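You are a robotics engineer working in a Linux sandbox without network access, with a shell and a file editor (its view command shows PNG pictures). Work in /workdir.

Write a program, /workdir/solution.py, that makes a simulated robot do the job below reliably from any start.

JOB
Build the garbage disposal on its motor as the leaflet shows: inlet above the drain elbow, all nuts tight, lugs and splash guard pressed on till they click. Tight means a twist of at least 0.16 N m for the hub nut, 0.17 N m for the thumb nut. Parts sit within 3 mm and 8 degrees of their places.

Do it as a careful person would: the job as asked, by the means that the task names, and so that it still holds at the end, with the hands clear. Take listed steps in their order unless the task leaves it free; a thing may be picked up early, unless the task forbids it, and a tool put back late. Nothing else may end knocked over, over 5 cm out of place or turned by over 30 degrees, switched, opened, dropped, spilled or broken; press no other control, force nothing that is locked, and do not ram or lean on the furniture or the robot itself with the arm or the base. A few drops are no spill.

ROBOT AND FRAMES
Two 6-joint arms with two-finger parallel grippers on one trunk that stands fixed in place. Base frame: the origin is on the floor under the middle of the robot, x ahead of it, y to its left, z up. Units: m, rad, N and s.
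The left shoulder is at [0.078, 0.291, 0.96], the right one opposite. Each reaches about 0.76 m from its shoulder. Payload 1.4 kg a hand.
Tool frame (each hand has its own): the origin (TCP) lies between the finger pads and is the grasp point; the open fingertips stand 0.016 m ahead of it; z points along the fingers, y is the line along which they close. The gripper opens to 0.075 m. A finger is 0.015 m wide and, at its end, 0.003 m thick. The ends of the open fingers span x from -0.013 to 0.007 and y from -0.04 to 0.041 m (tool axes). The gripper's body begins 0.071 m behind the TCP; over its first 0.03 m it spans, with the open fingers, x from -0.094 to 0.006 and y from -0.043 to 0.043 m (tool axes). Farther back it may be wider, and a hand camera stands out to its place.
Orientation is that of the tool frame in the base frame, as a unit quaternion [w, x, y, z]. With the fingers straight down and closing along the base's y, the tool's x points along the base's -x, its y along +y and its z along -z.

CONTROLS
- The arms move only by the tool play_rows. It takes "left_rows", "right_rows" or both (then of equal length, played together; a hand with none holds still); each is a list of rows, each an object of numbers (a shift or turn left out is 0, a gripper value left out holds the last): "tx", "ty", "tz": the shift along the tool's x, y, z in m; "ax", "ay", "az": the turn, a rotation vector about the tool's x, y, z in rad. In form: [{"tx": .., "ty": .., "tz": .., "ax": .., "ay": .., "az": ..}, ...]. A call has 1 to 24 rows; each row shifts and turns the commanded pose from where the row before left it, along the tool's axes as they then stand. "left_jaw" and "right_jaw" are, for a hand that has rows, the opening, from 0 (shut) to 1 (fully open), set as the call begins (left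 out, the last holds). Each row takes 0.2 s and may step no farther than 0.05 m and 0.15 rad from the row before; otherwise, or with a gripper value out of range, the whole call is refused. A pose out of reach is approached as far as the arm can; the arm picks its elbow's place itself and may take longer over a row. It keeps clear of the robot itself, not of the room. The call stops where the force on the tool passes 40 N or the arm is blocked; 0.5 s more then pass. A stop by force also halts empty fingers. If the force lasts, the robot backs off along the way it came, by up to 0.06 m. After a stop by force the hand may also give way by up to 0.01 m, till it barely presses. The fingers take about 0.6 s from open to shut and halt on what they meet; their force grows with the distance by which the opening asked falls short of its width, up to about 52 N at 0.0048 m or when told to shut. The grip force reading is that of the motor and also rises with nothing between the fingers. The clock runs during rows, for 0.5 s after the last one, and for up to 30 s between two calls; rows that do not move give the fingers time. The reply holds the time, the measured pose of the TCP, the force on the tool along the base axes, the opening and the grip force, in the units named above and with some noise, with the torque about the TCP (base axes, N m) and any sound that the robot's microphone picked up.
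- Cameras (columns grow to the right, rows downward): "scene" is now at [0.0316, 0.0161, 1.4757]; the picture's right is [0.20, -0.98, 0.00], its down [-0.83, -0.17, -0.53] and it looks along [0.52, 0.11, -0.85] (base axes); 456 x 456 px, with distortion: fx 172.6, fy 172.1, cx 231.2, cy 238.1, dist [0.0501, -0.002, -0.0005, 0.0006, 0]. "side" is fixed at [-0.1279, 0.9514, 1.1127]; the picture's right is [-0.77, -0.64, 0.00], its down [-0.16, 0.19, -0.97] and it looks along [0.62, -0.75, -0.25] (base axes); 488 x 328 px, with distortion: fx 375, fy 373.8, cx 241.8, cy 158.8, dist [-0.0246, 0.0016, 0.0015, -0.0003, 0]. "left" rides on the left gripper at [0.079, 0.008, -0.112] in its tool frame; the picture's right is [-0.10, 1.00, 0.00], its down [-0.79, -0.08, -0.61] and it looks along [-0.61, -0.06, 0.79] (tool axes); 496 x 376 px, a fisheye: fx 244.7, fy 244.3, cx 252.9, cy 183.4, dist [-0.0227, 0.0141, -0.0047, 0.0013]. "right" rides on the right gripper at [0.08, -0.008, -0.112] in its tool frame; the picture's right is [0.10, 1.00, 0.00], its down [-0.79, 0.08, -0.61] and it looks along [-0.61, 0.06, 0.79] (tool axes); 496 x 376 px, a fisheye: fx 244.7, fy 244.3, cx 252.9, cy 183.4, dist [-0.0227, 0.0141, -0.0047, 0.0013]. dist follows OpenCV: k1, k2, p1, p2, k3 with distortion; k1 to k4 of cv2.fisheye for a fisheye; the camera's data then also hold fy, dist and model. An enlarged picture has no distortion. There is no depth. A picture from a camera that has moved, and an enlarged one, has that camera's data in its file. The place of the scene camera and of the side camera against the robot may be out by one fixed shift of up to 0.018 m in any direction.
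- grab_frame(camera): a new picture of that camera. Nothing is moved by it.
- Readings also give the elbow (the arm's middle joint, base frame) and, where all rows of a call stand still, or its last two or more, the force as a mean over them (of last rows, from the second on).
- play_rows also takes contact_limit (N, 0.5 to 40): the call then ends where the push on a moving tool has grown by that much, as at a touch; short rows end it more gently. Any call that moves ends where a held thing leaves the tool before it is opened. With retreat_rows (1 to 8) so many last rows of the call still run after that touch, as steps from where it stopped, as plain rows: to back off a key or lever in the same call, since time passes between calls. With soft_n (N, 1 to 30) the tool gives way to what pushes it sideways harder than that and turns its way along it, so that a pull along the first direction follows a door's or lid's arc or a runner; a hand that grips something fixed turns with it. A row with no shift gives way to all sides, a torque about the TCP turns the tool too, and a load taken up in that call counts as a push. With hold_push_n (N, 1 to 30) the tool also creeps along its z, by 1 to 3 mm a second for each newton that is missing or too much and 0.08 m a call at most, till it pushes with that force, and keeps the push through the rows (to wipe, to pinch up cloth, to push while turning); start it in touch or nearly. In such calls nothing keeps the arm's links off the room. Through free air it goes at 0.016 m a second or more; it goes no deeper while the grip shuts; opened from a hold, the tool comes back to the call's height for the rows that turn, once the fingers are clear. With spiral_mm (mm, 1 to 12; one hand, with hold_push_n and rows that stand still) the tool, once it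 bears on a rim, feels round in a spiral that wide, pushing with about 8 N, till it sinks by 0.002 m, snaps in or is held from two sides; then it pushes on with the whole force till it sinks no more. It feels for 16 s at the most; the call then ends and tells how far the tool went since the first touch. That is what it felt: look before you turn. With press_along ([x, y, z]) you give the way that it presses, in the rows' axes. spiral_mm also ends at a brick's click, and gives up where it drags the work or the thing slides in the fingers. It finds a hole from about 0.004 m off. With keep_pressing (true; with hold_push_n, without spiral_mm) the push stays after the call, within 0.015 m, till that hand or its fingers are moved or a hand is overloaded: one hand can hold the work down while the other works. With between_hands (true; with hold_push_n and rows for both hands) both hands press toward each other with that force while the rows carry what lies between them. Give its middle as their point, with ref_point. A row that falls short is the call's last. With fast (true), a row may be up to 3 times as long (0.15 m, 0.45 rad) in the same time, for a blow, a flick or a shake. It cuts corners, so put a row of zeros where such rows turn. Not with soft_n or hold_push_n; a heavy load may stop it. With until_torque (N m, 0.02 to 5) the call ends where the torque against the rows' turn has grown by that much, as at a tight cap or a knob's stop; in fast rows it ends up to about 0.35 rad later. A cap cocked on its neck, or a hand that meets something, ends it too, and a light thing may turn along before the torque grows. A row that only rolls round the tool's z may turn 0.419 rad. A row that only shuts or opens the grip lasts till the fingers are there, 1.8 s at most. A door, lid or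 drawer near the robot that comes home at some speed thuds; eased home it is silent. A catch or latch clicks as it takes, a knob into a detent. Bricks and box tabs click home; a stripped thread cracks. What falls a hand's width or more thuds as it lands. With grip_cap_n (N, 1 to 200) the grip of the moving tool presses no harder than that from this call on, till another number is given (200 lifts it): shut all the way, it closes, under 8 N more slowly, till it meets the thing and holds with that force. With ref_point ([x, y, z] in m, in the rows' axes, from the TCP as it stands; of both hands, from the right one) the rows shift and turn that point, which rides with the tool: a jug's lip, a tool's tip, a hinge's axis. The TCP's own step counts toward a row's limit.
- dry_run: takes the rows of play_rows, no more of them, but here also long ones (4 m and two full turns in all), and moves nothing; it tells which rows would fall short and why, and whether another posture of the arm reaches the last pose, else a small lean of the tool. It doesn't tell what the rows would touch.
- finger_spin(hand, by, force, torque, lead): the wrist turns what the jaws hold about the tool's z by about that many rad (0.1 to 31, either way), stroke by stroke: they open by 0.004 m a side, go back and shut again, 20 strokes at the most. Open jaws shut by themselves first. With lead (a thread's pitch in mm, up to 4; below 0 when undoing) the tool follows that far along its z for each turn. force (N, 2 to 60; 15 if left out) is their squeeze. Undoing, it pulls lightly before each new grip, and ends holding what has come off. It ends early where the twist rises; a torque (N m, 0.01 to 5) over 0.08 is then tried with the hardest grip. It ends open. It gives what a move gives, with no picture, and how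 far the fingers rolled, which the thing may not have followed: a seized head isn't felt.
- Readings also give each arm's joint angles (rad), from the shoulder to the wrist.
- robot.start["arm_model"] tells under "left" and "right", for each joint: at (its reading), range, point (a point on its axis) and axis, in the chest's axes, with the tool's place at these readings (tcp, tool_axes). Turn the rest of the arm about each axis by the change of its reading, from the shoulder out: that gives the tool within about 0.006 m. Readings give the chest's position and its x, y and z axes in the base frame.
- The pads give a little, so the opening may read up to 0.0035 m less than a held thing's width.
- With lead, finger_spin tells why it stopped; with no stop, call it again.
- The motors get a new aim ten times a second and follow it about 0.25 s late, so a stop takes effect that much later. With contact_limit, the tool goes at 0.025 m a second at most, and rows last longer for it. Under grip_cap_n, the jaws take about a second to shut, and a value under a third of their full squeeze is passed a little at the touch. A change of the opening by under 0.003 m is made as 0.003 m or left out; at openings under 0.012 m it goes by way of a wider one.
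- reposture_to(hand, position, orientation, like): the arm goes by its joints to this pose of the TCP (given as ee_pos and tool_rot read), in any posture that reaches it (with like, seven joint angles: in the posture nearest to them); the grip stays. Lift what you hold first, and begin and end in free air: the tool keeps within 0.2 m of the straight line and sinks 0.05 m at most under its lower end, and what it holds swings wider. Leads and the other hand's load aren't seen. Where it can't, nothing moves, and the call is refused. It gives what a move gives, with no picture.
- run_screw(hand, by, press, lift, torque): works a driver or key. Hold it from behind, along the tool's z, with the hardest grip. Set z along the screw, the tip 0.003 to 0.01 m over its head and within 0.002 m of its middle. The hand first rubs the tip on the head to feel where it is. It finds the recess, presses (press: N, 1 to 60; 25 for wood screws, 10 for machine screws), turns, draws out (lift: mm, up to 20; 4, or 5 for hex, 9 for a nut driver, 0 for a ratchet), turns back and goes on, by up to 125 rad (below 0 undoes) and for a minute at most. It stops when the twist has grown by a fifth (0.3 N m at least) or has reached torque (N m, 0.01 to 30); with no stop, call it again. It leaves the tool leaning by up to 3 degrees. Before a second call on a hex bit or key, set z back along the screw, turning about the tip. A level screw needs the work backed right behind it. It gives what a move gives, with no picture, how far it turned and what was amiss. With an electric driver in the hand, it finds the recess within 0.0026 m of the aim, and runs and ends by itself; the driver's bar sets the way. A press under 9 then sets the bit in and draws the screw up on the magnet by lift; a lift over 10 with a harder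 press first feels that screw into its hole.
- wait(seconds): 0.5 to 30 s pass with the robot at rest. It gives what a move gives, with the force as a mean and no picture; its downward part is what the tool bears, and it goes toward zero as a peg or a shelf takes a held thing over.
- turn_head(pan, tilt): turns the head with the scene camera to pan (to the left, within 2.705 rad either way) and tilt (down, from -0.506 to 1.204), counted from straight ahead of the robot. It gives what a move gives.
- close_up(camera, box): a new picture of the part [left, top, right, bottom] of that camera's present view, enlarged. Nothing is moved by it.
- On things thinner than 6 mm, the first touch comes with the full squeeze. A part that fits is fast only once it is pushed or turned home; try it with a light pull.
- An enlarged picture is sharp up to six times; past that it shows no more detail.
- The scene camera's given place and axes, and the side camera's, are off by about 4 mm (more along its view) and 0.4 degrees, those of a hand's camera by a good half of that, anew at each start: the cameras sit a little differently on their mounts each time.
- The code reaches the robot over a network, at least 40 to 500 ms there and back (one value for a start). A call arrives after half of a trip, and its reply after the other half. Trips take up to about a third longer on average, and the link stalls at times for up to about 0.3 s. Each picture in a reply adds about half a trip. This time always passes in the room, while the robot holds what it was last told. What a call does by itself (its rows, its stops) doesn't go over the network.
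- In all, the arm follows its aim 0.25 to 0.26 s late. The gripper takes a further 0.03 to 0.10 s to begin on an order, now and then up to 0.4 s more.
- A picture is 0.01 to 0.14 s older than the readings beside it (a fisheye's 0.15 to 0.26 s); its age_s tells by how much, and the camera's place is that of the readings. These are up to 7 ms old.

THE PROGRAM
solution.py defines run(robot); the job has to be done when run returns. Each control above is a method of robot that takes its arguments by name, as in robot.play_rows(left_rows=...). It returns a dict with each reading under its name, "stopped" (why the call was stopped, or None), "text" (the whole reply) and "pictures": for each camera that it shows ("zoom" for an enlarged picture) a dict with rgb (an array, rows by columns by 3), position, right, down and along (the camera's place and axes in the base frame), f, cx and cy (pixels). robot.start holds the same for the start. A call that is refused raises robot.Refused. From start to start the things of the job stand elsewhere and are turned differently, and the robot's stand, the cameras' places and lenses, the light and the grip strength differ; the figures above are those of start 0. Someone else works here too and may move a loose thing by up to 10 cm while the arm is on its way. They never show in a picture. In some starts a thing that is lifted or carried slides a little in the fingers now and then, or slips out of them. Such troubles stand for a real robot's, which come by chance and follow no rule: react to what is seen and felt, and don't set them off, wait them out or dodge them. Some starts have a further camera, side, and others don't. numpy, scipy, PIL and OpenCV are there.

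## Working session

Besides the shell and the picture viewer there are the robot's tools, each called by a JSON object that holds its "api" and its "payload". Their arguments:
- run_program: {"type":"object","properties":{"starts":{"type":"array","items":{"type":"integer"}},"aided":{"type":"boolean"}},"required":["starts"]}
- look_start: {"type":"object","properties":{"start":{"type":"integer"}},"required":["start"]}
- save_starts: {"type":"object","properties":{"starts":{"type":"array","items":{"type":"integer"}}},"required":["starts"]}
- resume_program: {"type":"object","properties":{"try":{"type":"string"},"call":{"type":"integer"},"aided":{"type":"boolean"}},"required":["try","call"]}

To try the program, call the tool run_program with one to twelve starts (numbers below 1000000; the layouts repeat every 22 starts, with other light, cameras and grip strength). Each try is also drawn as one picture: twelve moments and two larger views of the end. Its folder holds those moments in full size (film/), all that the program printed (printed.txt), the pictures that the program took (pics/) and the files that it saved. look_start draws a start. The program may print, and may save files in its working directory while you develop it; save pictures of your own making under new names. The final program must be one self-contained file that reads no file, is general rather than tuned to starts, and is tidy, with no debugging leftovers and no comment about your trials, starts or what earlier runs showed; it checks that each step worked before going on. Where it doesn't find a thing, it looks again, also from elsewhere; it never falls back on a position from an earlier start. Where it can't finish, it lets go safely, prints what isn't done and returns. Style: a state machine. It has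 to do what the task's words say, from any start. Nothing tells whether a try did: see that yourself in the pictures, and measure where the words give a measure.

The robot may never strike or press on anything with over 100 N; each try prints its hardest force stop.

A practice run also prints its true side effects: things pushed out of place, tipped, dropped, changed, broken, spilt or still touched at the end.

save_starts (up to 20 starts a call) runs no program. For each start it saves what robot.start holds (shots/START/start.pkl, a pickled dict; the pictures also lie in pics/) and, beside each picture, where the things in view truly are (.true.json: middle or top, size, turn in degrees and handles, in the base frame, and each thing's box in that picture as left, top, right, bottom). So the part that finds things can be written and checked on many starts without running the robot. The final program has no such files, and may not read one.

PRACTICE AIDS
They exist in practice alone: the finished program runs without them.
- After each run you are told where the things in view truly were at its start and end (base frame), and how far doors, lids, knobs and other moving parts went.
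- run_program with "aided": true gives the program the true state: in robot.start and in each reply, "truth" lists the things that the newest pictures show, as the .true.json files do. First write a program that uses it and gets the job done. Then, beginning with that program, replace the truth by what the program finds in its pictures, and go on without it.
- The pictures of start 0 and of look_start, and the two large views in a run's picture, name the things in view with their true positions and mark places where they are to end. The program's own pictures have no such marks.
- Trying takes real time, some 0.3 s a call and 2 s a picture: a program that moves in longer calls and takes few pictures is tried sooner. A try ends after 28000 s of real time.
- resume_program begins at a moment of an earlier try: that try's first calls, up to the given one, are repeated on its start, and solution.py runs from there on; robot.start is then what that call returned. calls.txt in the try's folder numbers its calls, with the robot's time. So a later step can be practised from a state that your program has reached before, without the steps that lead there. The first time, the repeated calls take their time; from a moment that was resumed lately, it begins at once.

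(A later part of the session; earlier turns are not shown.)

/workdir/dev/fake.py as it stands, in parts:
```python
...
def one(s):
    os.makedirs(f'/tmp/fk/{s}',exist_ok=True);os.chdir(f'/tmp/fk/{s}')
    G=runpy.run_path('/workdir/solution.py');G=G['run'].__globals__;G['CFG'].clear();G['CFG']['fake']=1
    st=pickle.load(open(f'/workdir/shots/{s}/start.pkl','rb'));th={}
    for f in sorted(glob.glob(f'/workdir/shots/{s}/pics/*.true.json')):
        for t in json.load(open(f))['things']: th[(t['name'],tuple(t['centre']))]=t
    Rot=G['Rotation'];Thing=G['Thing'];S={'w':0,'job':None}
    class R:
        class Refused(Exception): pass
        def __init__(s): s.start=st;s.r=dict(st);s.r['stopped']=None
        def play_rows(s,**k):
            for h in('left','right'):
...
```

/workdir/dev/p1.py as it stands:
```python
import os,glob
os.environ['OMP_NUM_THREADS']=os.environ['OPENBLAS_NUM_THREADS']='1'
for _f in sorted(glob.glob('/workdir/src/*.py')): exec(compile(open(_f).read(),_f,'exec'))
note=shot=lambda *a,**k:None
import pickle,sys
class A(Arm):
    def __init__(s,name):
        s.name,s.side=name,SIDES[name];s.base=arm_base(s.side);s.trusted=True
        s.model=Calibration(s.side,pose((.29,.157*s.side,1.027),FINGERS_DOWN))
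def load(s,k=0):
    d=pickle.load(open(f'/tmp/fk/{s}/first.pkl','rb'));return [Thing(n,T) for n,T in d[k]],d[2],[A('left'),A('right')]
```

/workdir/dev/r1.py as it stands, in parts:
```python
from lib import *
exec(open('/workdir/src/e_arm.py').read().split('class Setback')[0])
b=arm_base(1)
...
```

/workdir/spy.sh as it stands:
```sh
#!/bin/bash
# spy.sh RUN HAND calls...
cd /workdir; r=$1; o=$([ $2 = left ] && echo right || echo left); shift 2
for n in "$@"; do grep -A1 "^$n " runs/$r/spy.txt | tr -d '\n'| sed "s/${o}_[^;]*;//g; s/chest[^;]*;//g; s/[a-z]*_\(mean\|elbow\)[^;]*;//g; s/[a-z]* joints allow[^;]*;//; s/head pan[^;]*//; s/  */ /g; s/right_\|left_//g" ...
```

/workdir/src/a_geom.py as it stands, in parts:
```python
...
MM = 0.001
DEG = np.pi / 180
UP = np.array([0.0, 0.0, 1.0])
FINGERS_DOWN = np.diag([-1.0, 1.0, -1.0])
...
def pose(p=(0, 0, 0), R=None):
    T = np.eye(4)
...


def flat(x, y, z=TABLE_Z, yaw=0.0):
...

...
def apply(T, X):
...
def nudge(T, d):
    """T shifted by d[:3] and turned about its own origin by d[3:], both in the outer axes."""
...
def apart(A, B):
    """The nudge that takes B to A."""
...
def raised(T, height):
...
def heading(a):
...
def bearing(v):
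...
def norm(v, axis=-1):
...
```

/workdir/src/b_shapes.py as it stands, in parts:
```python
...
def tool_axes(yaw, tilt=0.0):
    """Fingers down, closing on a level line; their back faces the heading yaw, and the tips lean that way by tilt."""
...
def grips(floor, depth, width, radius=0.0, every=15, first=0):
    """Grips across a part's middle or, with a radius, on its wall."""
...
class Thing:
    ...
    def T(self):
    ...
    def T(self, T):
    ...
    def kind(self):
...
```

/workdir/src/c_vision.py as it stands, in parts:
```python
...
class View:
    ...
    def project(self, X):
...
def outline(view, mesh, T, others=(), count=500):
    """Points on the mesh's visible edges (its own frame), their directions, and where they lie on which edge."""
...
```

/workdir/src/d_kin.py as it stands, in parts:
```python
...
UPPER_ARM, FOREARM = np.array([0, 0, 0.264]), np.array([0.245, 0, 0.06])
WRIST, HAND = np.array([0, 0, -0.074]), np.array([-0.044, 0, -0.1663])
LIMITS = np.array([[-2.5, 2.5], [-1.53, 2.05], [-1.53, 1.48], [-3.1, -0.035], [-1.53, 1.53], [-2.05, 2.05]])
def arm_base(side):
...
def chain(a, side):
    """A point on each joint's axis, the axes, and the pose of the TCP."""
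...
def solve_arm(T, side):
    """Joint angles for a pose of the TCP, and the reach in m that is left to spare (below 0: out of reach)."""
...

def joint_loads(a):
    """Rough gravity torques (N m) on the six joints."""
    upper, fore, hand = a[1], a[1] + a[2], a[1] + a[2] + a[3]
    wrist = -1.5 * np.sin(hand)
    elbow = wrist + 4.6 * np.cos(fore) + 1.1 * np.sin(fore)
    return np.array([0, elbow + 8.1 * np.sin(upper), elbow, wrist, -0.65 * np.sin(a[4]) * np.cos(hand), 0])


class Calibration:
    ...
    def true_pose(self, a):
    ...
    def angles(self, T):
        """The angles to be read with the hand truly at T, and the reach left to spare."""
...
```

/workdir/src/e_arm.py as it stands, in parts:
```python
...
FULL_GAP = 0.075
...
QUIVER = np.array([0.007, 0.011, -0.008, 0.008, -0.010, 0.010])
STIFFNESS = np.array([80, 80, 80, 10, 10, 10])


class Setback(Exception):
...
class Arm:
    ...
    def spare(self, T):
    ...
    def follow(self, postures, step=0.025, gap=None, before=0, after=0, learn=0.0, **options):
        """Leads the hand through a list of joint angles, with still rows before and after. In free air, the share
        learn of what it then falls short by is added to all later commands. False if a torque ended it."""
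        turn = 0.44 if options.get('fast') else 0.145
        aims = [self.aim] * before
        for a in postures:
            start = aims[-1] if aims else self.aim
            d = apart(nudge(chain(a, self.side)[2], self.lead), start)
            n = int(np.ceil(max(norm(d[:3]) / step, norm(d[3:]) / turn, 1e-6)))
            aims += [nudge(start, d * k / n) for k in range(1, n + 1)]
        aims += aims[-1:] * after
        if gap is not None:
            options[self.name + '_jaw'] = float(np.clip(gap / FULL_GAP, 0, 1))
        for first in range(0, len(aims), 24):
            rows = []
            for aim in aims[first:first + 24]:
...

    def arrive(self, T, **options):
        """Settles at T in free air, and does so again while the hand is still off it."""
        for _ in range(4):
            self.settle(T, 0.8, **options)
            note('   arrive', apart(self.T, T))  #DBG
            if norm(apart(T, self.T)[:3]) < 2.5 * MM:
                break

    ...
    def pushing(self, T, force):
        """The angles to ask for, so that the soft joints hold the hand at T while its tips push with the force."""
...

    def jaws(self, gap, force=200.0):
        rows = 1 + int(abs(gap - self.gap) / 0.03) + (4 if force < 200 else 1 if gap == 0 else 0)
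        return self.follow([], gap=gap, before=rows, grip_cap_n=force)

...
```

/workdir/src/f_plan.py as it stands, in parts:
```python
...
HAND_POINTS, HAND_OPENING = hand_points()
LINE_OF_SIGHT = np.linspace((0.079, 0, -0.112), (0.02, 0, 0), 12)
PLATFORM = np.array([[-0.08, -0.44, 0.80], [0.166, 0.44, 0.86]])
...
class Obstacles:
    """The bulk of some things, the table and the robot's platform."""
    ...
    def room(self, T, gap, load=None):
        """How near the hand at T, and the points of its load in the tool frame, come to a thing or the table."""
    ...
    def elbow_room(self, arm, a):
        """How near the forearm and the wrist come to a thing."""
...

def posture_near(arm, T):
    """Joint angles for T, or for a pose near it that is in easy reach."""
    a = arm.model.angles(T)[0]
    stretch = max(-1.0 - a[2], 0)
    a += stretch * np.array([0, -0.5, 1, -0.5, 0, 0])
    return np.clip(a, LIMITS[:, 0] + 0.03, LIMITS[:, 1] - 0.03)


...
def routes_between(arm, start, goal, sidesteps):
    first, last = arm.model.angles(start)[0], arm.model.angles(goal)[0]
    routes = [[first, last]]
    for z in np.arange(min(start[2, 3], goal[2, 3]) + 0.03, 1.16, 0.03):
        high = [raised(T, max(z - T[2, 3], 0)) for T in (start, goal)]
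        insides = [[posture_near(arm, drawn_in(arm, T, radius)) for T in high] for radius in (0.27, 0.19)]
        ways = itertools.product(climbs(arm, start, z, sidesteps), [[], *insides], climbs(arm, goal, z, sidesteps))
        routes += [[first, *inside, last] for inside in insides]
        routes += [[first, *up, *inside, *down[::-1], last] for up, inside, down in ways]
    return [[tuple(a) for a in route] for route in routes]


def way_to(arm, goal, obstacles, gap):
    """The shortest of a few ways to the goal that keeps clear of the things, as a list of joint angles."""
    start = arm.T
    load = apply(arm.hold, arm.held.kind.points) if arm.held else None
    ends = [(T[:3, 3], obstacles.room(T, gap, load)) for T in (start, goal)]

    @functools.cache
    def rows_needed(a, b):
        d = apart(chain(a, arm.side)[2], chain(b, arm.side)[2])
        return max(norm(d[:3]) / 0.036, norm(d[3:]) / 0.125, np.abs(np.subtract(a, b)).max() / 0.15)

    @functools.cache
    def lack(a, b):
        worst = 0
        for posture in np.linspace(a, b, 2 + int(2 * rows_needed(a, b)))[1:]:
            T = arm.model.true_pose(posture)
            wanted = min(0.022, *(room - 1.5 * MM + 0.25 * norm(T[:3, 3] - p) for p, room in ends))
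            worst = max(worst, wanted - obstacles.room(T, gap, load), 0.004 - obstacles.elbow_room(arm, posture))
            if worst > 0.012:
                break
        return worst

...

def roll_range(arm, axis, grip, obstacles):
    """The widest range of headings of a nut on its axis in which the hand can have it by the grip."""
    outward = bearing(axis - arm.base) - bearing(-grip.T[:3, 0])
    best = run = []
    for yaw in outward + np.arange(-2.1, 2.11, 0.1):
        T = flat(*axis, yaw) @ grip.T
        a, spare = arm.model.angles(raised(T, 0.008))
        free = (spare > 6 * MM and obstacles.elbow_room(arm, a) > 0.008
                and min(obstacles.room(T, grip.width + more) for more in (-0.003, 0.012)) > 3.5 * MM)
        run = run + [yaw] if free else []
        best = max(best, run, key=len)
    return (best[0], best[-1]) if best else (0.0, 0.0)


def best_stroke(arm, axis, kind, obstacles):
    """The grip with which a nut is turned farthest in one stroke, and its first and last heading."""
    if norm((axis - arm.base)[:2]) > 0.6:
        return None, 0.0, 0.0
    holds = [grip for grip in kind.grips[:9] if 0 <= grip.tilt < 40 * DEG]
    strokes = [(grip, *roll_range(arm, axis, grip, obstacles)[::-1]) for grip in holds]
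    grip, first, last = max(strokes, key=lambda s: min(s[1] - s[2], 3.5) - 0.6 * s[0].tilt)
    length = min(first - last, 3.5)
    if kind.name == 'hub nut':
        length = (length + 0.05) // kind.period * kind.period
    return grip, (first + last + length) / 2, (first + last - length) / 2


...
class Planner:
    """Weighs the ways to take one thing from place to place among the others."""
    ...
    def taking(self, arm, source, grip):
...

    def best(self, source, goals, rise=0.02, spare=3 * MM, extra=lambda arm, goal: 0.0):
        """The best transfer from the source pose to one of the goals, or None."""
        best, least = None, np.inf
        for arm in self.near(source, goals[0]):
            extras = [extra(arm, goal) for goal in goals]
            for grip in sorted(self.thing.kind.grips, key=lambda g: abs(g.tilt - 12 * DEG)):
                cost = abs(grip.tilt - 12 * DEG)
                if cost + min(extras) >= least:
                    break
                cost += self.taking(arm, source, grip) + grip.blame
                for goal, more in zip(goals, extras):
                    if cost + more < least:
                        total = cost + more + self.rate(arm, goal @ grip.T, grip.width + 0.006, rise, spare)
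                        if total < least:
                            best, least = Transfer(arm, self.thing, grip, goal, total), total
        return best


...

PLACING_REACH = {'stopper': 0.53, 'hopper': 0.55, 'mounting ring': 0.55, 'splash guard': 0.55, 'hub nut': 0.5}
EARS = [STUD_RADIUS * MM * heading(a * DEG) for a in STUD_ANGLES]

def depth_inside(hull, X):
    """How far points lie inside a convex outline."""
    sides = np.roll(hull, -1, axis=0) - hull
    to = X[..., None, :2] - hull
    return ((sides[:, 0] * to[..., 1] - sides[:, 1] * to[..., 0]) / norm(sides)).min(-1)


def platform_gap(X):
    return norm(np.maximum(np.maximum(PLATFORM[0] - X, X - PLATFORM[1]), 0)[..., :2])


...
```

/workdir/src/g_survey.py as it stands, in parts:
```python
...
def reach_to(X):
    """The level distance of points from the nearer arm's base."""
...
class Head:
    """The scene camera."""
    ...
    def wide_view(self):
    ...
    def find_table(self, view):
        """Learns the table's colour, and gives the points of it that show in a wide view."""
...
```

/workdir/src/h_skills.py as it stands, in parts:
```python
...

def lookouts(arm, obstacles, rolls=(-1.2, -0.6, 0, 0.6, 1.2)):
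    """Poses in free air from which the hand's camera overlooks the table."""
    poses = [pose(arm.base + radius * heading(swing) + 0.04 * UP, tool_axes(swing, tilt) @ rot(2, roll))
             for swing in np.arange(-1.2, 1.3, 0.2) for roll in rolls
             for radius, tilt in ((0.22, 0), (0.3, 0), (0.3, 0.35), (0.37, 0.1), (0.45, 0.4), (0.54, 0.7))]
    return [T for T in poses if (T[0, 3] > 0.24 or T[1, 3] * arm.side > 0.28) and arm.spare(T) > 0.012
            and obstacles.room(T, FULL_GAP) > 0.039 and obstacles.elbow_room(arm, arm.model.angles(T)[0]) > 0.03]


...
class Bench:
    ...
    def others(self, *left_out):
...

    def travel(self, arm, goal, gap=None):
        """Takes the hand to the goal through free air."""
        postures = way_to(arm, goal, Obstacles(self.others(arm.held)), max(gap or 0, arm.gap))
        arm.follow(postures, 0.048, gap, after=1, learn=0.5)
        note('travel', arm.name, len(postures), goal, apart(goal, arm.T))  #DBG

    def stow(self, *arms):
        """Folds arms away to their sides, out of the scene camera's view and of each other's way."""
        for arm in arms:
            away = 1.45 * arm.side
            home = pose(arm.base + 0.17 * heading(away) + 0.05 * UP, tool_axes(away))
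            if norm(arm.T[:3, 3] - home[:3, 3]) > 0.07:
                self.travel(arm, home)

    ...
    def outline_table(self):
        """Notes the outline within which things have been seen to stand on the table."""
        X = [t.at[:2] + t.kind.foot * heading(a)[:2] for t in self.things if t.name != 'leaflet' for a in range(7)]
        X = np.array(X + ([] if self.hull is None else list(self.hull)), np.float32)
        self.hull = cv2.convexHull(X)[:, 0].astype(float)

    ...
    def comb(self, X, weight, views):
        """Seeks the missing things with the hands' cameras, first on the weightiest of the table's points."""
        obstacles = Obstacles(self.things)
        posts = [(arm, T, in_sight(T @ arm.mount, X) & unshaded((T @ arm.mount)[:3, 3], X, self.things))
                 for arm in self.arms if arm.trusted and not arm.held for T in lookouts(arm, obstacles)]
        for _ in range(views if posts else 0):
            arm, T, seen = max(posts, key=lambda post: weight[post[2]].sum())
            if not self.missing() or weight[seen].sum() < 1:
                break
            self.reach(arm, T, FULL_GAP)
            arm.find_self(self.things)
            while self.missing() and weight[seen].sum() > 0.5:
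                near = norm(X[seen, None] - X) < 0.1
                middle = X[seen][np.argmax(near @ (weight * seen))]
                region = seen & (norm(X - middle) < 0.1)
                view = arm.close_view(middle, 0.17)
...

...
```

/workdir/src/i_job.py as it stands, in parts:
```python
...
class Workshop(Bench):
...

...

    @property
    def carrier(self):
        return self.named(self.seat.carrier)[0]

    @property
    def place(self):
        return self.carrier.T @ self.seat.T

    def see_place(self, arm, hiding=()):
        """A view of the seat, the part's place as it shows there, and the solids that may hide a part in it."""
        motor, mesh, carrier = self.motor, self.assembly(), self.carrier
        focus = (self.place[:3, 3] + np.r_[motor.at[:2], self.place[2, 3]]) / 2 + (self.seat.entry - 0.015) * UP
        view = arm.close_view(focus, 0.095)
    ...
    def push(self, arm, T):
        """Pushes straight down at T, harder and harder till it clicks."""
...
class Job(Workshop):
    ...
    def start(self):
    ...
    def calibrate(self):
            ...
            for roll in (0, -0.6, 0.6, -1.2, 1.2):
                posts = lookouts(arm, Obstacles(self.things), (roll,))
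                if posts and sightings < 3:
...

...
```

View /workdir/view/a.jpg

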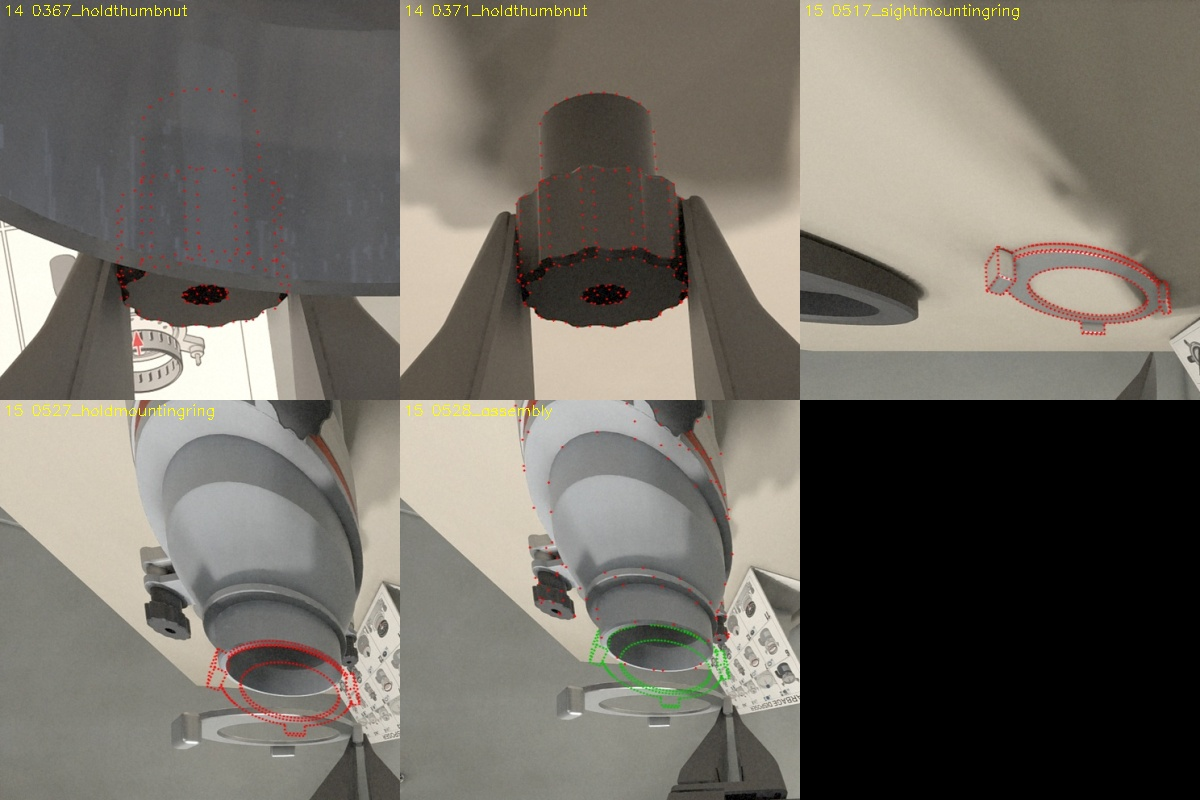

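```bash
cd /workdir; ./spy.sh 032_start15 left 522 523 524 | sed 's/tool_rot[^;]*;//; s/ft_torque[^;]*;//' | cut -c1-260; grep -h "out of reach" runs/032_start*/spy.txt | sed 's/.*stops so far//' | cut -c1-300 | head -12; grep -h "out of reach" runs/032_start*/spy.txt | sed 's/.*hand out of reach/oor/' | cut -c1-260; sed -n 1,30p runs/032_start15/calls.txt | cut -c1-200 | head -5
```

```text
522 play_rows {'rows': 7} t: 1055.9; ee_pos: [0.7544, 0.3023, 0.7952];  force: [-4.0, -0.4, 4.0];  finger_gap: 0.0201; finger_force: 0.0; joint angles: [-0.054, 1.517, 0.0, 0.283, 0.45, 1.299, -0.232]; 

523 play_rows {'rows': 2, 'grip_cap_n': 200.0, 'jaw': 0.0} t: 1057.3; ee_pos: [0.7416, 0.3009, 0.7717];  force: [-5.9, 0.4, 1.8];  finger_gap: 0.0068; finger_force: 57.7; joint angles: [-0.052, 1.536, 0.0, 0.293, 0.489, 1.299, -0.232]; 

524 play_rows {'rows': 4} t: 1058.9; ee_pos: [0.7335, 0.3012, 0.7905];  force: [-2.6, 0.1, -1.2];  finger_gap: 0.0068; finger_force: 56.7; joint angles: [-0.052, 1.491, 0.0, 0.291, 0.572, 1.302, -0.232]; 

    t: 1017.0; left_ee_pos: [0.417, 0.14, 0.9595]; left_tool_rot: [0.182, 0.802, 0.491, -0.289]; left_force: [-2.2, -0.1, -2.1]; left_ft_torque: [-0.05, -0.04, -0.01]; left_finger_gap: 0.031; left_finger_force: 0.0; left_joint angles: [0.239, 0.565, 0.0, 1.225, 1.532, 0.895, -1.868]; left_elbow: [0.
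    t: 1169.0; left_ee_pos: [0.0994, 0.4622, 1.0151]; left_tool_rot: [0.004, -0.661, 0.75, -0.003]; left_force: [0.3, 0.7, 0.6]; left_ft_torque: [0.05, 0.0, -0.01]; left_finger_gap: 0.0358; left_finger_force: 0.0; left_joint angles: [-1.363, -0.227, 0.0, 1.885, 1.48, 1.562, 0.082]; left_elbow: [0.05
    t: 597.2; left_ee_pos: [0.4757, 0.4704, 0.9524]; left_tool_rot: [0.106, 0.468, 0.874, -0.08]; left_force: [13.1, 5.5, 4.5]; left_ft_torque: [-0.01, 0.1, 0.02]; left_finger_gap: 0.03; left_finger_force: 0.1; left_joint angles: [-0.394, 0.796, 0.0, 0.803, 1.532, 1.306, -1.375]; left_elbow: [0.2528
    t: 603.4; left_ee_pos: [0.4745, 0.47, 0.9394]; left_tool_rot: [0.049, 0.517, 0.853, -0.056]; left_force: [0.2, 0.1, 0.4]; left_ft_torque: [0.0, 0.0, 0.0]; left_finger_gap: 0.0361; left_finger_force: 0.1; left_joint angles: [-0.347, 0.81, 0.0, 0.836, 1.524, 1.424, -1.44]; left_elbow: [0.2591, 0.3
    t: 604.4; left_ee_pos: [0.4743, 0.47, 0.9396]; left_tool_rot: [0.049, 0.517, 0.853, -0.056]; left_force: [4.3, 0.9, 1.6]; left_ft_torque: [0.01, -0.01, 0.0]; left_finger_gap: 0.0361; left_finger_force: 0.1; left_joint angles: [-0.347, 0.808, 0.0, 0.836, 1.524, 1.424, -1.438]; left_elbow: [0.2581
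    t: 605.6; left_ee_pos: [0.4741, 0.4697, 0.9406]; left_tool_rot: [0.05, 0.514, 0.854, -0.058]; left_force: [13.7, 4.2, 4.4]; left_ft_torque: [0.07, 0.13, 0.05]; left_finger_gap: 0.0361; left_finger_force: 0.2; left_joint angles: [-0.349, 0.813, 0.0, 0.822, 1.534, 1.419, -1.436]; left_elbow: [0.25
    t: 719.9; left_ee_pos: [0.4747, 0.4651, 0.9562]; left_tool_rot: [0.047, -0.255, 0.966, 0.007]; left_force: [14.4, 6.4, 4.9]; left_ft_torque: [-0.04, 0.15, -0.06]; left_finger_gap: 0.0361; left_finger_force: 0.0; left_joint angles: [-0.391, 0.895, 0.0, 0.616, 1.536, 1.573, 0.127]; left_elbow: [0.
    t: 1047.7; left_ee_pos: [0.7415, 0.3068, 0.7909]; left_tool_rot: [0.412, 0.131, 0.899, -0.067]; left_force: [-6.8, -0.2, 3.4]; left_ft_torque: [0.0, -0.14, 0.02]; left_finger_gap: 0.0201; left_finger_force: 0.0; left_joint angles: [-0.063, 1.492, 0.0, 0.311, 0.511, 1.295, -0.23]; left_elbow: [0.
oor, approached as far as the arm can: row 3 (row 3: joint 4 at its end (1 is at the shoulder); short by 0.012 m and 0.0 rad); right_ee_pos: [0.0978, -0.4714, 1.005]; right_tool_rot: [-0.016, 0.694, 0.719, -0.013]; right_force: [0.6, -0.4, 0.4]; right_ft_torqu
oor, approached as far as the arm can: row 3 (row 3: joint 4 at its end (1 is at the shoulder); short by 0.008 m and 0.0 rad); right joints allow a turn about the tool's z of: [0.0, 0.0]; chest position: [-0.0001, -0.0001, 0.96]; chest axes: [[1.0, 0.0, 0.0], 
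oor, approached as far as the arm can: row 3 (row 3: joint 4 at its end (1 is at the shoulder); short by 0.015 m and 0.0 rad); right_ee_pos: [0.0846, -0.4734, 1.014]; right_tool_rot: [-0.015, 0.662, 0.749, -0.003]; right_force: [0.7, -0.2, 0.0]; right_ft_torqu
oor, approached as far as the arm can: row 1 (row 1: joint 4 at its end (1 is at the shoulder); short by 0.006 m and 0.035 rad); right_ee_pos: [0.0846, -0.4734, 1.014]; right_tool_rot: [-0.015, 0.661, 0.75, -0.003]; right_force: [0.4, 0.4, 0.0]; right_ft_torqu
oor, approached as far as the arm can: row 1 (row 1: joint 4 at its end (1 is at the shoulder); short by 0.004 m and 0.017 rad); right_ee_pos: [0.0846, -0.4734, 1.014]; right_tool_rot: [-0.015, 0.661, 0.75, -0.003]; right_force: [0.5, -0.5, 0.2]; right_ft_torq
oor, approached as far as the arm can: row 1 (row 1: joint 4 at its end (1 is at the shoulder); short by 0.004 m and 0.017 rad); right_ee_pos: [0.0846, -0.4734, 1.014]; right_tool_rot: [-0.015, 0.661, 0.75, -0.003]; right_force: [1.4, -1.2, 0.3]; right_ft_torq
oor, approached as far as the arm can: row 3 (row 3: joint 4 at its end (1 is at the shoulder); short by 0.008 m and 0.0 rad); right_ee_pos: [0.0846, -0.4735, 1.014]; right_tool_rot: [-0.015, 0.661, 0.75, -0.003]; right_force: [-0.4, 0.4, 0.4]; right_ft_torque
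oor, approached as far as the arm can: row 2 (row 2: the arm is stretched; short by 0.007 m and 0.0 rad); right_ee_pos: [0.0846, -0.4741, 1.0142]; right_tool_rot: [-0.014, 0.662, 0.75, -0.004]; right_force: [0.3, 0.5, -0.3]; right_ft_torque: [-0.01, -0.01, -0.
1 0.2 s close_up
2 0.9 s close_up
3 4.7 s play_rows
4 8.1 s play_rows
5 8.4 s grab_frame
```

```bash
cd /workdir; cat > /tmp/far.py <<'E'
exec(open('/workdir/dev/p1.py').read())
for s in range(22):
    things,hull,arms=load(s,0);out=[]
    for t in things:
        if not t.loose: continue
        r=reach_to(t.at)
        if r<.62: continue
        P=Planner(arms,t,things)
        best=max([(a.spare(t.T@g.T),round(g.tilt/DEG)) for a in arms for g in t.kind.grips if P.obstacles.room(t.T@g.T,g.width+.014)>.0015]+[(-1,0)])
        if best[0]<.03: out.append('%s r%.0f sp%.0f@%d'%(t.name,r*1e3,best[0]*1e3,best[1]))
    print(s,'; '.join(out))
E
python3 /tmp/far.py
```

```text
0 seal r688 sp14@50
1 
2 hopper r684 sp19@50
3 hopper r721 sp-18@50
4 
5 
6 hopper r764 sp-60@50
7 seal r627 sp2@50
8 
9 
10 
11 hopper r676 sp27@50
12 
13 
14 
15 mounting ring r662 sp19@50
16 
17 gasket r695 sp21@50; hopper r724 sp-21@50
18 
19 hopper r713 sp-10@50
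20 
21 hopper r682 sp21@50
```

```bash
cd /workdir; for s in 1 15 14; do echo S$s; awk '/== plan hopper/{p=1} /== plan thumb/{p=0} p' runs/032_start$s/log.txt | grep -e " plan hopper [0-9N]" -e assembly -e " hold " -e SETB -e "sink" -e " part " | cut -c1-110 | head -24; done
```

```text
S1
396 678 plan hopper 1.58 left 38 1.6 True
407 696 hold hopper 0.796 438 1 [2.1 -0.5 -1.1 | -0.4 -0.1 -1.0]
408 696 assembly 0.81 58 [0.2 1.4 -0.6 | -0.7 0.5 0.3]
410 699 assembly 0 0 [0.0 0.0 0.0 | 0.0 0.0 0.0]
410 699 SETBACK the motor is not where it was
416 710 hold hopper 0.742 439 1 [-0.2 0.1 -0.2 | -0.1 -0.0 0.3]
433 725 plan hopper 0.16 left 15 0.2 True
443 746 hold hopper 0.718 463 1 [-0.9 -2.0 -0.7 | 1.0 0.2 -1.3]
444 746 assembly 0.817 140 [-0.5 -0.1 0.6 | -0.3 0.2 0.1]
446 749 assembly 0.767 133 [0.1 0.4 1.2 | -0.3 0.2 0.1]
448 752 assembly 0.813 146 [-0.2 -0.0 0.9 | -0.3 0.2 0.0]
450 754 assembly 0.784 146 [-0.2 0.2 1.7 | -0.6 0.2 0.1]
451 754 hold hopper 0.707 463 1 [-0.2 -0.3 -0.2 | 0.2 -0.0 -0.1]
452 757   sink to 6 [-0.9 -0.1 6.2 | 0.1 -0.1 0.1] [4.2 -3.6 1.4]
453 759   sink to -5 [-0.5 0.1 -0.5 | -0.1 -0.3 -0.0] [-4.3 2.6 -1.6]
456 761 assembly 0.806 136 [-1.0 0.7 1.1 | -0.0 0.2 0.0]
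456 761 part hopper 0.712 463 [-0.9 0.4 -0.2 | -0.0 -0.0 -0.2]
S15
287 526 plan hopper 0.205 left 15 0.2 True
298 546 hold hopper 0.723 436 1 [-1.3 1.8 -2.1 | -1.4 0.4 2.7]
299 546 assembly 0.808 94 [0.2 1.4 0.3 | -0.1 -0.2 0.3]
301 550 assembly 0.756 111 [0.6 0.8 1.2 | -0.2 0.5 0.6]
303 553 assembly 0.767 111 [0.3 1.3 0.7 | -0.3 0.2 0.7]
304 553 hold hopper 0.726 441 1 [-0.1 0.1 -0.1 | -0.3 -0.2 -0.1]
305 556   sink to 6 [0.2 -1.0 6.0 | -0.1 0.2 0.1] [-2.4 -0.6 -2.6]
306 558   sink to -5 [0.4 -0.1 -0.5 | 0.1 -0.1 0.1] [4.5 0.5 4.0]
309 561 assembly 0.722 138 [-0.0 0.6 0.4 | 0.1 -0.1 0.6]
309 561 part hopper 0.66 440 [0.1 0.7 -0.3 | -0.2 0.2 -0.9]
S14
303 513 plan hopper 1.12 left 22 1.1 True
314 532 hold hopper 0.738 450 1 [-0.4 1.2 0.6 | -0.7 -0.0 1.0]
315 532 assembly 0.792 74 [0.9 0.9 0.2 | -0.5 0.4 0.1]
317 535 assembly 0.793 73 [0.8 1.4 0.8 | -0.5 0.4 0.1]
319 538 assembly 0.81 75 [1.1 1.6 0.7 | -0.6 0.3 0.2]
320 538 hold hopper 0.736 450 1 [0.1 0.1 -0.1 | 0.0 0.1 0.1]
321 541   sink to 6 [-0.6 -0.0 4.9 | -0.1 0.1 -0.1] [5.1 -0.4 -0.2]
322 542   sink to -5 [-0.7 0.4 -0.4 | -0.2 -0.3 -0.2] [5.5 -1.4 2.8]
325 546 assembly 0.851 83 [0.0 2.3 1.3 | -0.1 0.2 -0.2]
325 546 part hopper 0.704 425 [-0.5 0.8 -0.6 | 0.4 -0.2 0.5]
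```

```bash
cd /workdir; ls shots | wc -l; cat > /tmp/fence.py <<'E'
exec(open('/workdir/dev/p1.py').read())
class R: pass
ims=[]
for s in [int(x) for x in sys.argv[1].split(',')]:
    st=pickle.load(open(f'/workdir/shots/{s}/start.pkl','rb'));r=R();r.start=st
    r.grab_frame=lambda camera:st
    h=Head(r);v=h.wide_view();X=h.find_table(v)
    im=v.rgb[...,::-1].copy()
    for u in v.project(X): cv2.circle(im,(int(u[0]),int(u[1])),1,(0,0,255),-1)
    P=np.r_[X[:,:2],[(x,y) for x in PLATFORM[:,0] for y in PLATFORM[:,1]]].astype(np.float32)
    hull=cv2.convexHull(P)[:,0].astype(float)
    cv2.polylines(im,[v.project(np.c_[hull,np.full(len(hull),.74)]).astype(np.int32)],True,(255,0,0),1)
    cv2.putText(im,str(s),(5,40),0,1.2,(0,255,255),2)
    ims.append(cv2.resize(im[:520],(420,312),interpolation=cv2.INTER_AREA))
    print(s,[[round(float(depth_inside(hull,arm_base(sd)+.214*heading(sd*a)))*1e3) for a in (1.45,1.2,.95,.7)] for sd in (1,-1)])
ims+=[0*ims[0]]*(-len(ims)%4)
cv2.imwrite('/workdir/view/a.jpg',np.vstack([np.hstack(ims[i:i+4]) for i in range(0,len(ims),4)]))
E
python3 /tmp/fence.py 0,2,11,14,15,17,21,3,5,8,13,19
```

```text
22
0 [[36, 76, 124, 176], [125, 177, 230, 281]]
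2 [[29, 67, 114, 166], [-72, -59, -37, -9]]
11 [[98, 149, 202, 255], [204, 255, 301, 339]]
14 [[52, 95, 145, 198], [-72, -59, -36, -5]]
15 [[198, 250, 296, 333], [-72, -59, -35, -2]]
17 [[53, 97, 147, 200], [202, 253, 299, 337]]
21 [[-72, -59, -37, -7], [204, 255, 301, 339]]
3 [[71, 118, 169, 222], [-33, -9, 26, 70]]
5 [[68, 115, 166, 219], [110, 162, 215, 263]]
8 [[119, 172, 225, 276], [204, 255, 301, 339]]
13 [[12, 47, 91, 141], [95, 145, 198, 251]]
19 [[99, 149, 202, 255], [-9, 22, 62, 110]]
```

View /workdir/view/a.jpg

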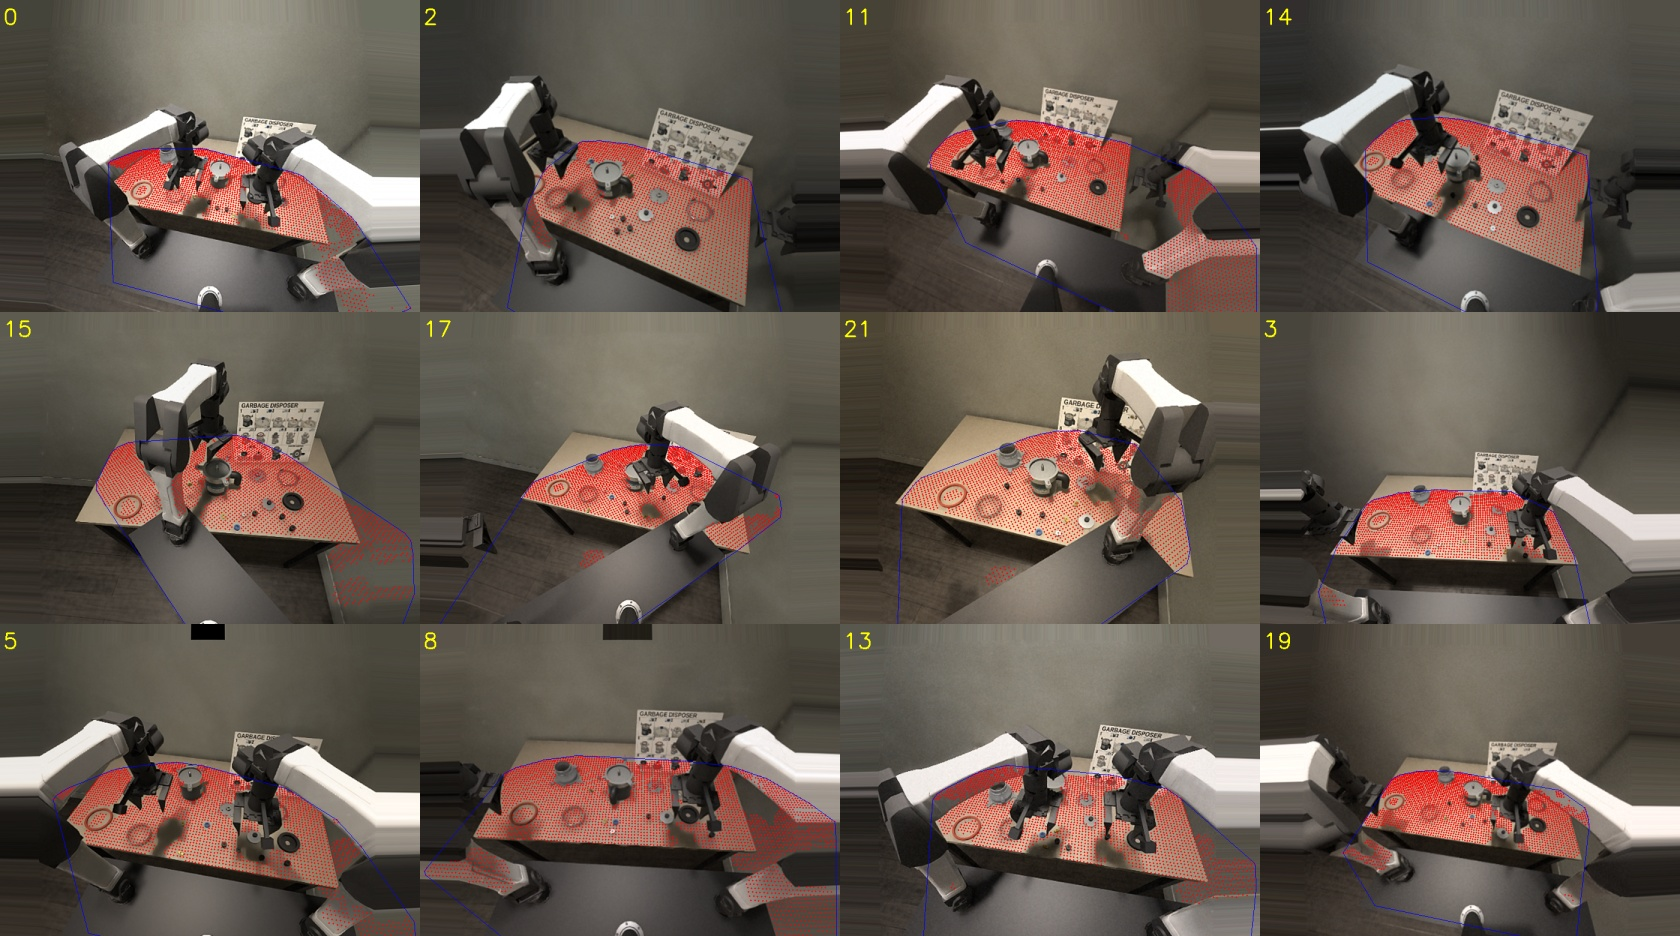

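```bash
cd /workdir; cp -r src /tmp/src_032; python3 - <<'E'
import re
def sub(f,a,b,n=1):
    s=open(f).read(); assert s.count(a)>=1,(f,a); assert n==0 or s.count(a)==n,(f,a,s.count(a)); open(f,'w').write(s.replace(a,b))
# ---- kinematics
sub('src/d_kin.py','''def joint_loads(a):''','''def bent(a, least):
    """The posture a, with its elbow bent by at least so much."""
    more = max(least - a[2] - np.arctan2(FOREARM[0], FOREARM[2]), 0)
    return a + more * np.array([0, -0.5, 1, -0.5, 0, 0])


def within_reach(T, side):
    """T, drawn back if the arm would have to be stretched for it."""
    a = solve_arm(T, side)[0]
    return T if bent(a, 0.15)[2] == a[2] else chain(bent(a, 0.15), side)[2]


def joint_loads(a):''')
sub('src/f_plan.py','''    a = arm.model.angles(T)[0]
    stretch = max(-1.0 - a[2], 0)
    a += stretch * np.array([0, -0.5, 1, -0.5, 0, 0])
    return np.clip(a, LIMITS[:, 0] + 0.03, LIMITS[:, 1] - 0.03)''','''    return np.clip(bent(arm.model.angles(T)[0], 0.33), LIMITS[:, 0] + 0.03, LIMITS[:, 1] - 0.03)''')
# ---- arm
sub('src/e_arm.py','''            d = apart(nudge(chain(a, self.side)[2], self.lead), start)''','''            d = apart(within_reach(nudge(chain(a, self.side)[2], self.lead), self.side), start)''')
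sub('src/e_arm.py','''STIFFNESS = np.array([80, 80, 80, 10, 10, 10])
''','''STIFFNESS = np.array([80, 80, 80, 10, 10, 10])
MOST_GIVE = 0.097
''')
sub('src/e_arm.py','''    def arrive(self, T, **options):
        """Settles at T in free air, and does so again while the hand is still off it."""
        for _ in range(4):''','''    def arrive(self, T, tries=4, **options):
        """Settles at T in free air, and does so again while the hand is still off it."""
        for _ in range(tries):''')
sub('src/e_arm.py','''    def jaws(self, gap, force=200.0):''','''    def give(self, T, force):
        """How far the command lies from the hand during such a push. Past MOST_GIVE the arm counts as blocked."""
        return norm(apart(self.model.true_pose(self.pushing(T, force)), T)[:3])

    def jaws(self, gap, force=200.0):''')
# ---- routes
sub('src/f_plan.py','''def posture_near(arm, T):''','''def outline_of(X):
    """The convex outline of points, seen from above."""
    return cv2.convexHull(np.array([p[:2] for p in X], np.float32))[:, 0].astype(float)


def depth_inside(hull, X):
    """How far points lie inside a convex outline."""
    sides = np.roll(hull, -1, axis=0) - hull
    to = X[..., None, :2] - hull
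    return ((sides[:, 0] * to[..., 1] - sides[:, 1] * to[..., 0]) / norm(sides)).min(-1)


def hand_ends(T):
    """The TCP and the wrist of a hand at T."""
    return apply(T, [(0, 0, 0), FINGERS_DOWN @ -(HAND + WRIST)])


def posture_near(arm, T):''')
sub('src/f_plan.py','''def depth_inside(hull, X):
    """How far points lie inside a convex outline."""
    sides = np.roll(hull, -1, axis=0) - hull
    to = X[..., None, :2] - hull
    return ((sides[:, 0] * to[..., 1] - sides[:, 1] * to[..., 0]) / norm(sides)).min(-1)


def platform_gap(X):''','''def platform_gap(X):''')
sub('src/f_plan.py','''for radius in (0.27, 0.19)]''','''for radius in (0.27, 0.17)]''')
sub('src/f_plan.py','''def way_to(arm, goal, obstacles, gap):
    """The shortest of a few ways to the goal that keeps clear of the things, as a list of joint angles."""
    start = arm.T
''','''def way_to(arm, goal, obstacles, gap, fence):
    """The shortest of a few ways to the goal that keeps clear of the things and within the fence, as a list of joint
    angles. As the hand may sag on the way, it passes over things by more than it passes beside them."""
    start = arm.T
    fence = outline_of([*fence, *hand_ends(start), *hand_ends(goal)])
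''')
sub('src/f_plan.py','''            worst = max(worst, wanted - obstacles.room(T, gap, load), 0.004 - obstacles.elbow_room(arm, posture))
''','''            sag = min(0.02, *(norm((T[:3, 3] - p)[:2]) for p, room in ends))
            worst = max(worst, wanted - obstacles.room(T, gap, load), 0.004 - obstacles.elbow_room(arm, posture),
                        0.35 * (wanted - obstacles.room(raised(T, -sag), gap, load)),
                        0.2 * (-0.015 - depth_inside(fence, hand_ends(T)).min()))
''')
sub('src/f_plan.py','LINE_OF_SIGHT = np.linspace((0.079, 0, -0.112), (0.02, 0, 0), 12)','LINE_OF_SIGHT = np.linspace((0.079, 0, -0.112), (0.02, 0, 0), 20)')
sub('src/f_plan.py','''def roll_range(arm, axis, grip, obstacles):
    """The widest range of headings of a nut on its axis in which the hand can have it by the grip."""
    outward = bearing(axis - arm.base) - bearing(-grip.T[:3, 0])
    best = run = []
    for yaw in outward + np.arange(-2.1, 2.11, 0.1):
        T = flat(*axis, yaw) @ grip.T
        a, spare = arm.model.angles(raised(T, 0.008))
        free = (spare > 6 * MM and obstacles.elbow_room(arm, a) > 0.008
                and min(obstacles.room(T, grip.width + more) for more in (-0.003, 0.012)) > 3.5 * MM)
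        run = run + [yaw] if free else []
        best = max(best, run, key=len)
    return (best[0], best[-1]) if best else (0.0, 0.0)
''','''def roll_ranges(arm, axis, grip, obstacles):
    """The ranges (highest, lowest) of headings of a nut on its axis in which the hand can have it by the grip."""
    def free(yaw):
        T = flat(*axis, yaw) @ grip.T
        a, spare = arm.model.angles(raised(T, 0.008))
        return (spare > 6 * MM and obstacles.elbow_room(arm, a) > 0.008
                and min(obstacles.room(T, grip.width + more) for more in (-0.003, 0.012)) > 3.5 * MM)

    yaws = bearing(axis - arm.base) - bearing(-grip.T[:3, 0]) + np.arange(-2.1, 2.11, 0.1)
    runs = [list(run) for is_free, run in itertools.groupby(yaws, free) if is_free]
    return [(run[-1], run[0]) for run in runs]
''')
sub('src/f_plan.py','''    if norm((axis - arm.base)[:2]) > 0.6:
        return None, 0.0, 0.0
    holds = [grip for grip in kind.grips[:9] if 0 <= grip.tilt < 40 * DEG]
    strokes = [(grip, *roll_range(arm, axis, grip, obstacles)[::-1]) for grip in holds]
''','''    holds = [grip for grip in kind.grips[:9] if 0 <= grip.tilt < 40 * DEG and norm((axis - arm.base)[:2]) < 0.6]
    strokes = [(grip, *ends) for grip in holds for ends in roll_ranges(arm, axis, grip, obstacles)]
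    if not strokes:
        return None, 0.0, 0.0
''')
sub('src/f_plan.py','''    def best(self, source, goals, rise=0.02, spare=3 * MM, extra=lambda arm, goal: 0.0):
        """The best transfer from the source pose to one of the goals, or None."""''','''    def best(self, source, goals, rise=0.02, spare=3 * MM, extra=lambda arm, goal: 0.0, steepest=np.pi):
        """The best transfer from the source pose to one of the goals, or None. Tilts past steepest cost dearly."""''')
sub('src/f_plan.py','''                cost += self.taking(arm, source, grip) + grip.blame
''','''                cost += self.taking(arm, source, grip) + grip.blame + 25 * max(grip.tilt - steepest, 0)
''')
sub('src/f_plan.py',"'hopper': 0.55,","'hopper': 0.52,")
# ---- skills
sub('src/h_skills.py','''def lookouts(arm, obstacles, rolls=(-1.2, -0.6, 0, 0.6, 1.2)):''','''def lookouts(arm, obstacles, fence, rolls=(-1.2, -0.6, 0, 0.6, 1.2)):''')
sub('src/h_skills.py','''            and obstacles.room(T, FULL_GAP) > 0.039 and''','''            and depth_inside(fence, hand_ends(T)).min() > 0
            and obstacles.room(T, FULL_GAP) > 0.039 and''')
sub('src/h_skills.py','lookouts(arm, obstacles)]','lookouts(arm, obstacles, self.fence)]')
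sub('src/i_job.py','lookouts(arm, Obstacles(self.things), (roll,))','lookouts(arm, Obstacles(self.things), self.fence, (roll,))')
sub('src/h_skills.py','''    def travel(self, arm, goal, gap=None):
        """Takes the hand to the goal through free air."""
        postures = way_to(arm, goal, Obstacles(self.others(arm.held)), max(gap or 0, arm.gap))
        arm.follow(postures, 0.048, gap, after=1, learn=0.5)''','''    @property
    def fence(self):
        """An outline within which no wall can be: round the robot's platform and the place of the parts."""
        X = [(x, y) for x in PLATFORM[:, 0] for y in PLATFORM[:, 1] + (-0.015, 0.015)]
        if self.hull is not None:
            X += [p + 0.12 * heading(a)[:2] for p in self.hull for a in range(7)]
        return outline_of(X)

    def travel(self, arm, goal, gap=None):
        """Takes the hand to the goal through free air."""
        postures = way_to(arm, goal, Obstacles(self.others(arm.held)), max(gap or 0, arm.gap), self.fence)
        arm.follow(postures, 0.048, gap, after=1)''')
sub('src/h_skills.py','''            away = 1.45 * arm.side
            home = pose(arm.base + 0.17 * heading(away) + 0.05 * UP, tool_axes(away))
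            if norm(arm.T[:3, 3] - home[:3, 3]) > 0.07:
                self.travel(arm, home)''','''            away = 1.35 * arm.side
            home = pose(arm.base + 0.115 * heading(away) + 0.07 * UP, tool_axes(away))
            if norm(arm.read[:3, 3] - home[:3, 3]) > 0.05:
                self.travel(arm, arm.model.true_pose(solve_arm(home, arm.side)[0]))''')
sub('src/h_skills.py','''        X = np.array(X + ([] if self.hull is None else list(self.hull)), np.float32)
        self.hull = cv2.convexHull(X)[:, 0].astype(float)''','''        self.hull = outline_of(X if self.hull is None else [*X, *self.hull])''')
E
grep -n "roll_range\|measure_hold" src/*.py
```

```text
src/f_plan.py:181:def roll_ranges(arm, axis, grip, obstacles):
src/f_plan.py:197:    strokes = [(grip, *ends) for grip in holds for ends in roll_ranges(arm, axis, grip, obstacles)]
src/h_skills.py:179:    def measure_hold(self, arm):
src/h_skills.py:244:            self.measure_hold(arm)
src/i_job.py:326:            last, first = roll_range(arm, goal[:3, 3], grip, obstacles)
src/i_job.py:334:        self.measure_hold(arm)
src/i_job.py:342:            if self.measure_hold(arm) > 0.7 * MM and attempt % 2 == 0:
src/i_job.py:348:            self.measure_hold(arm)
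```

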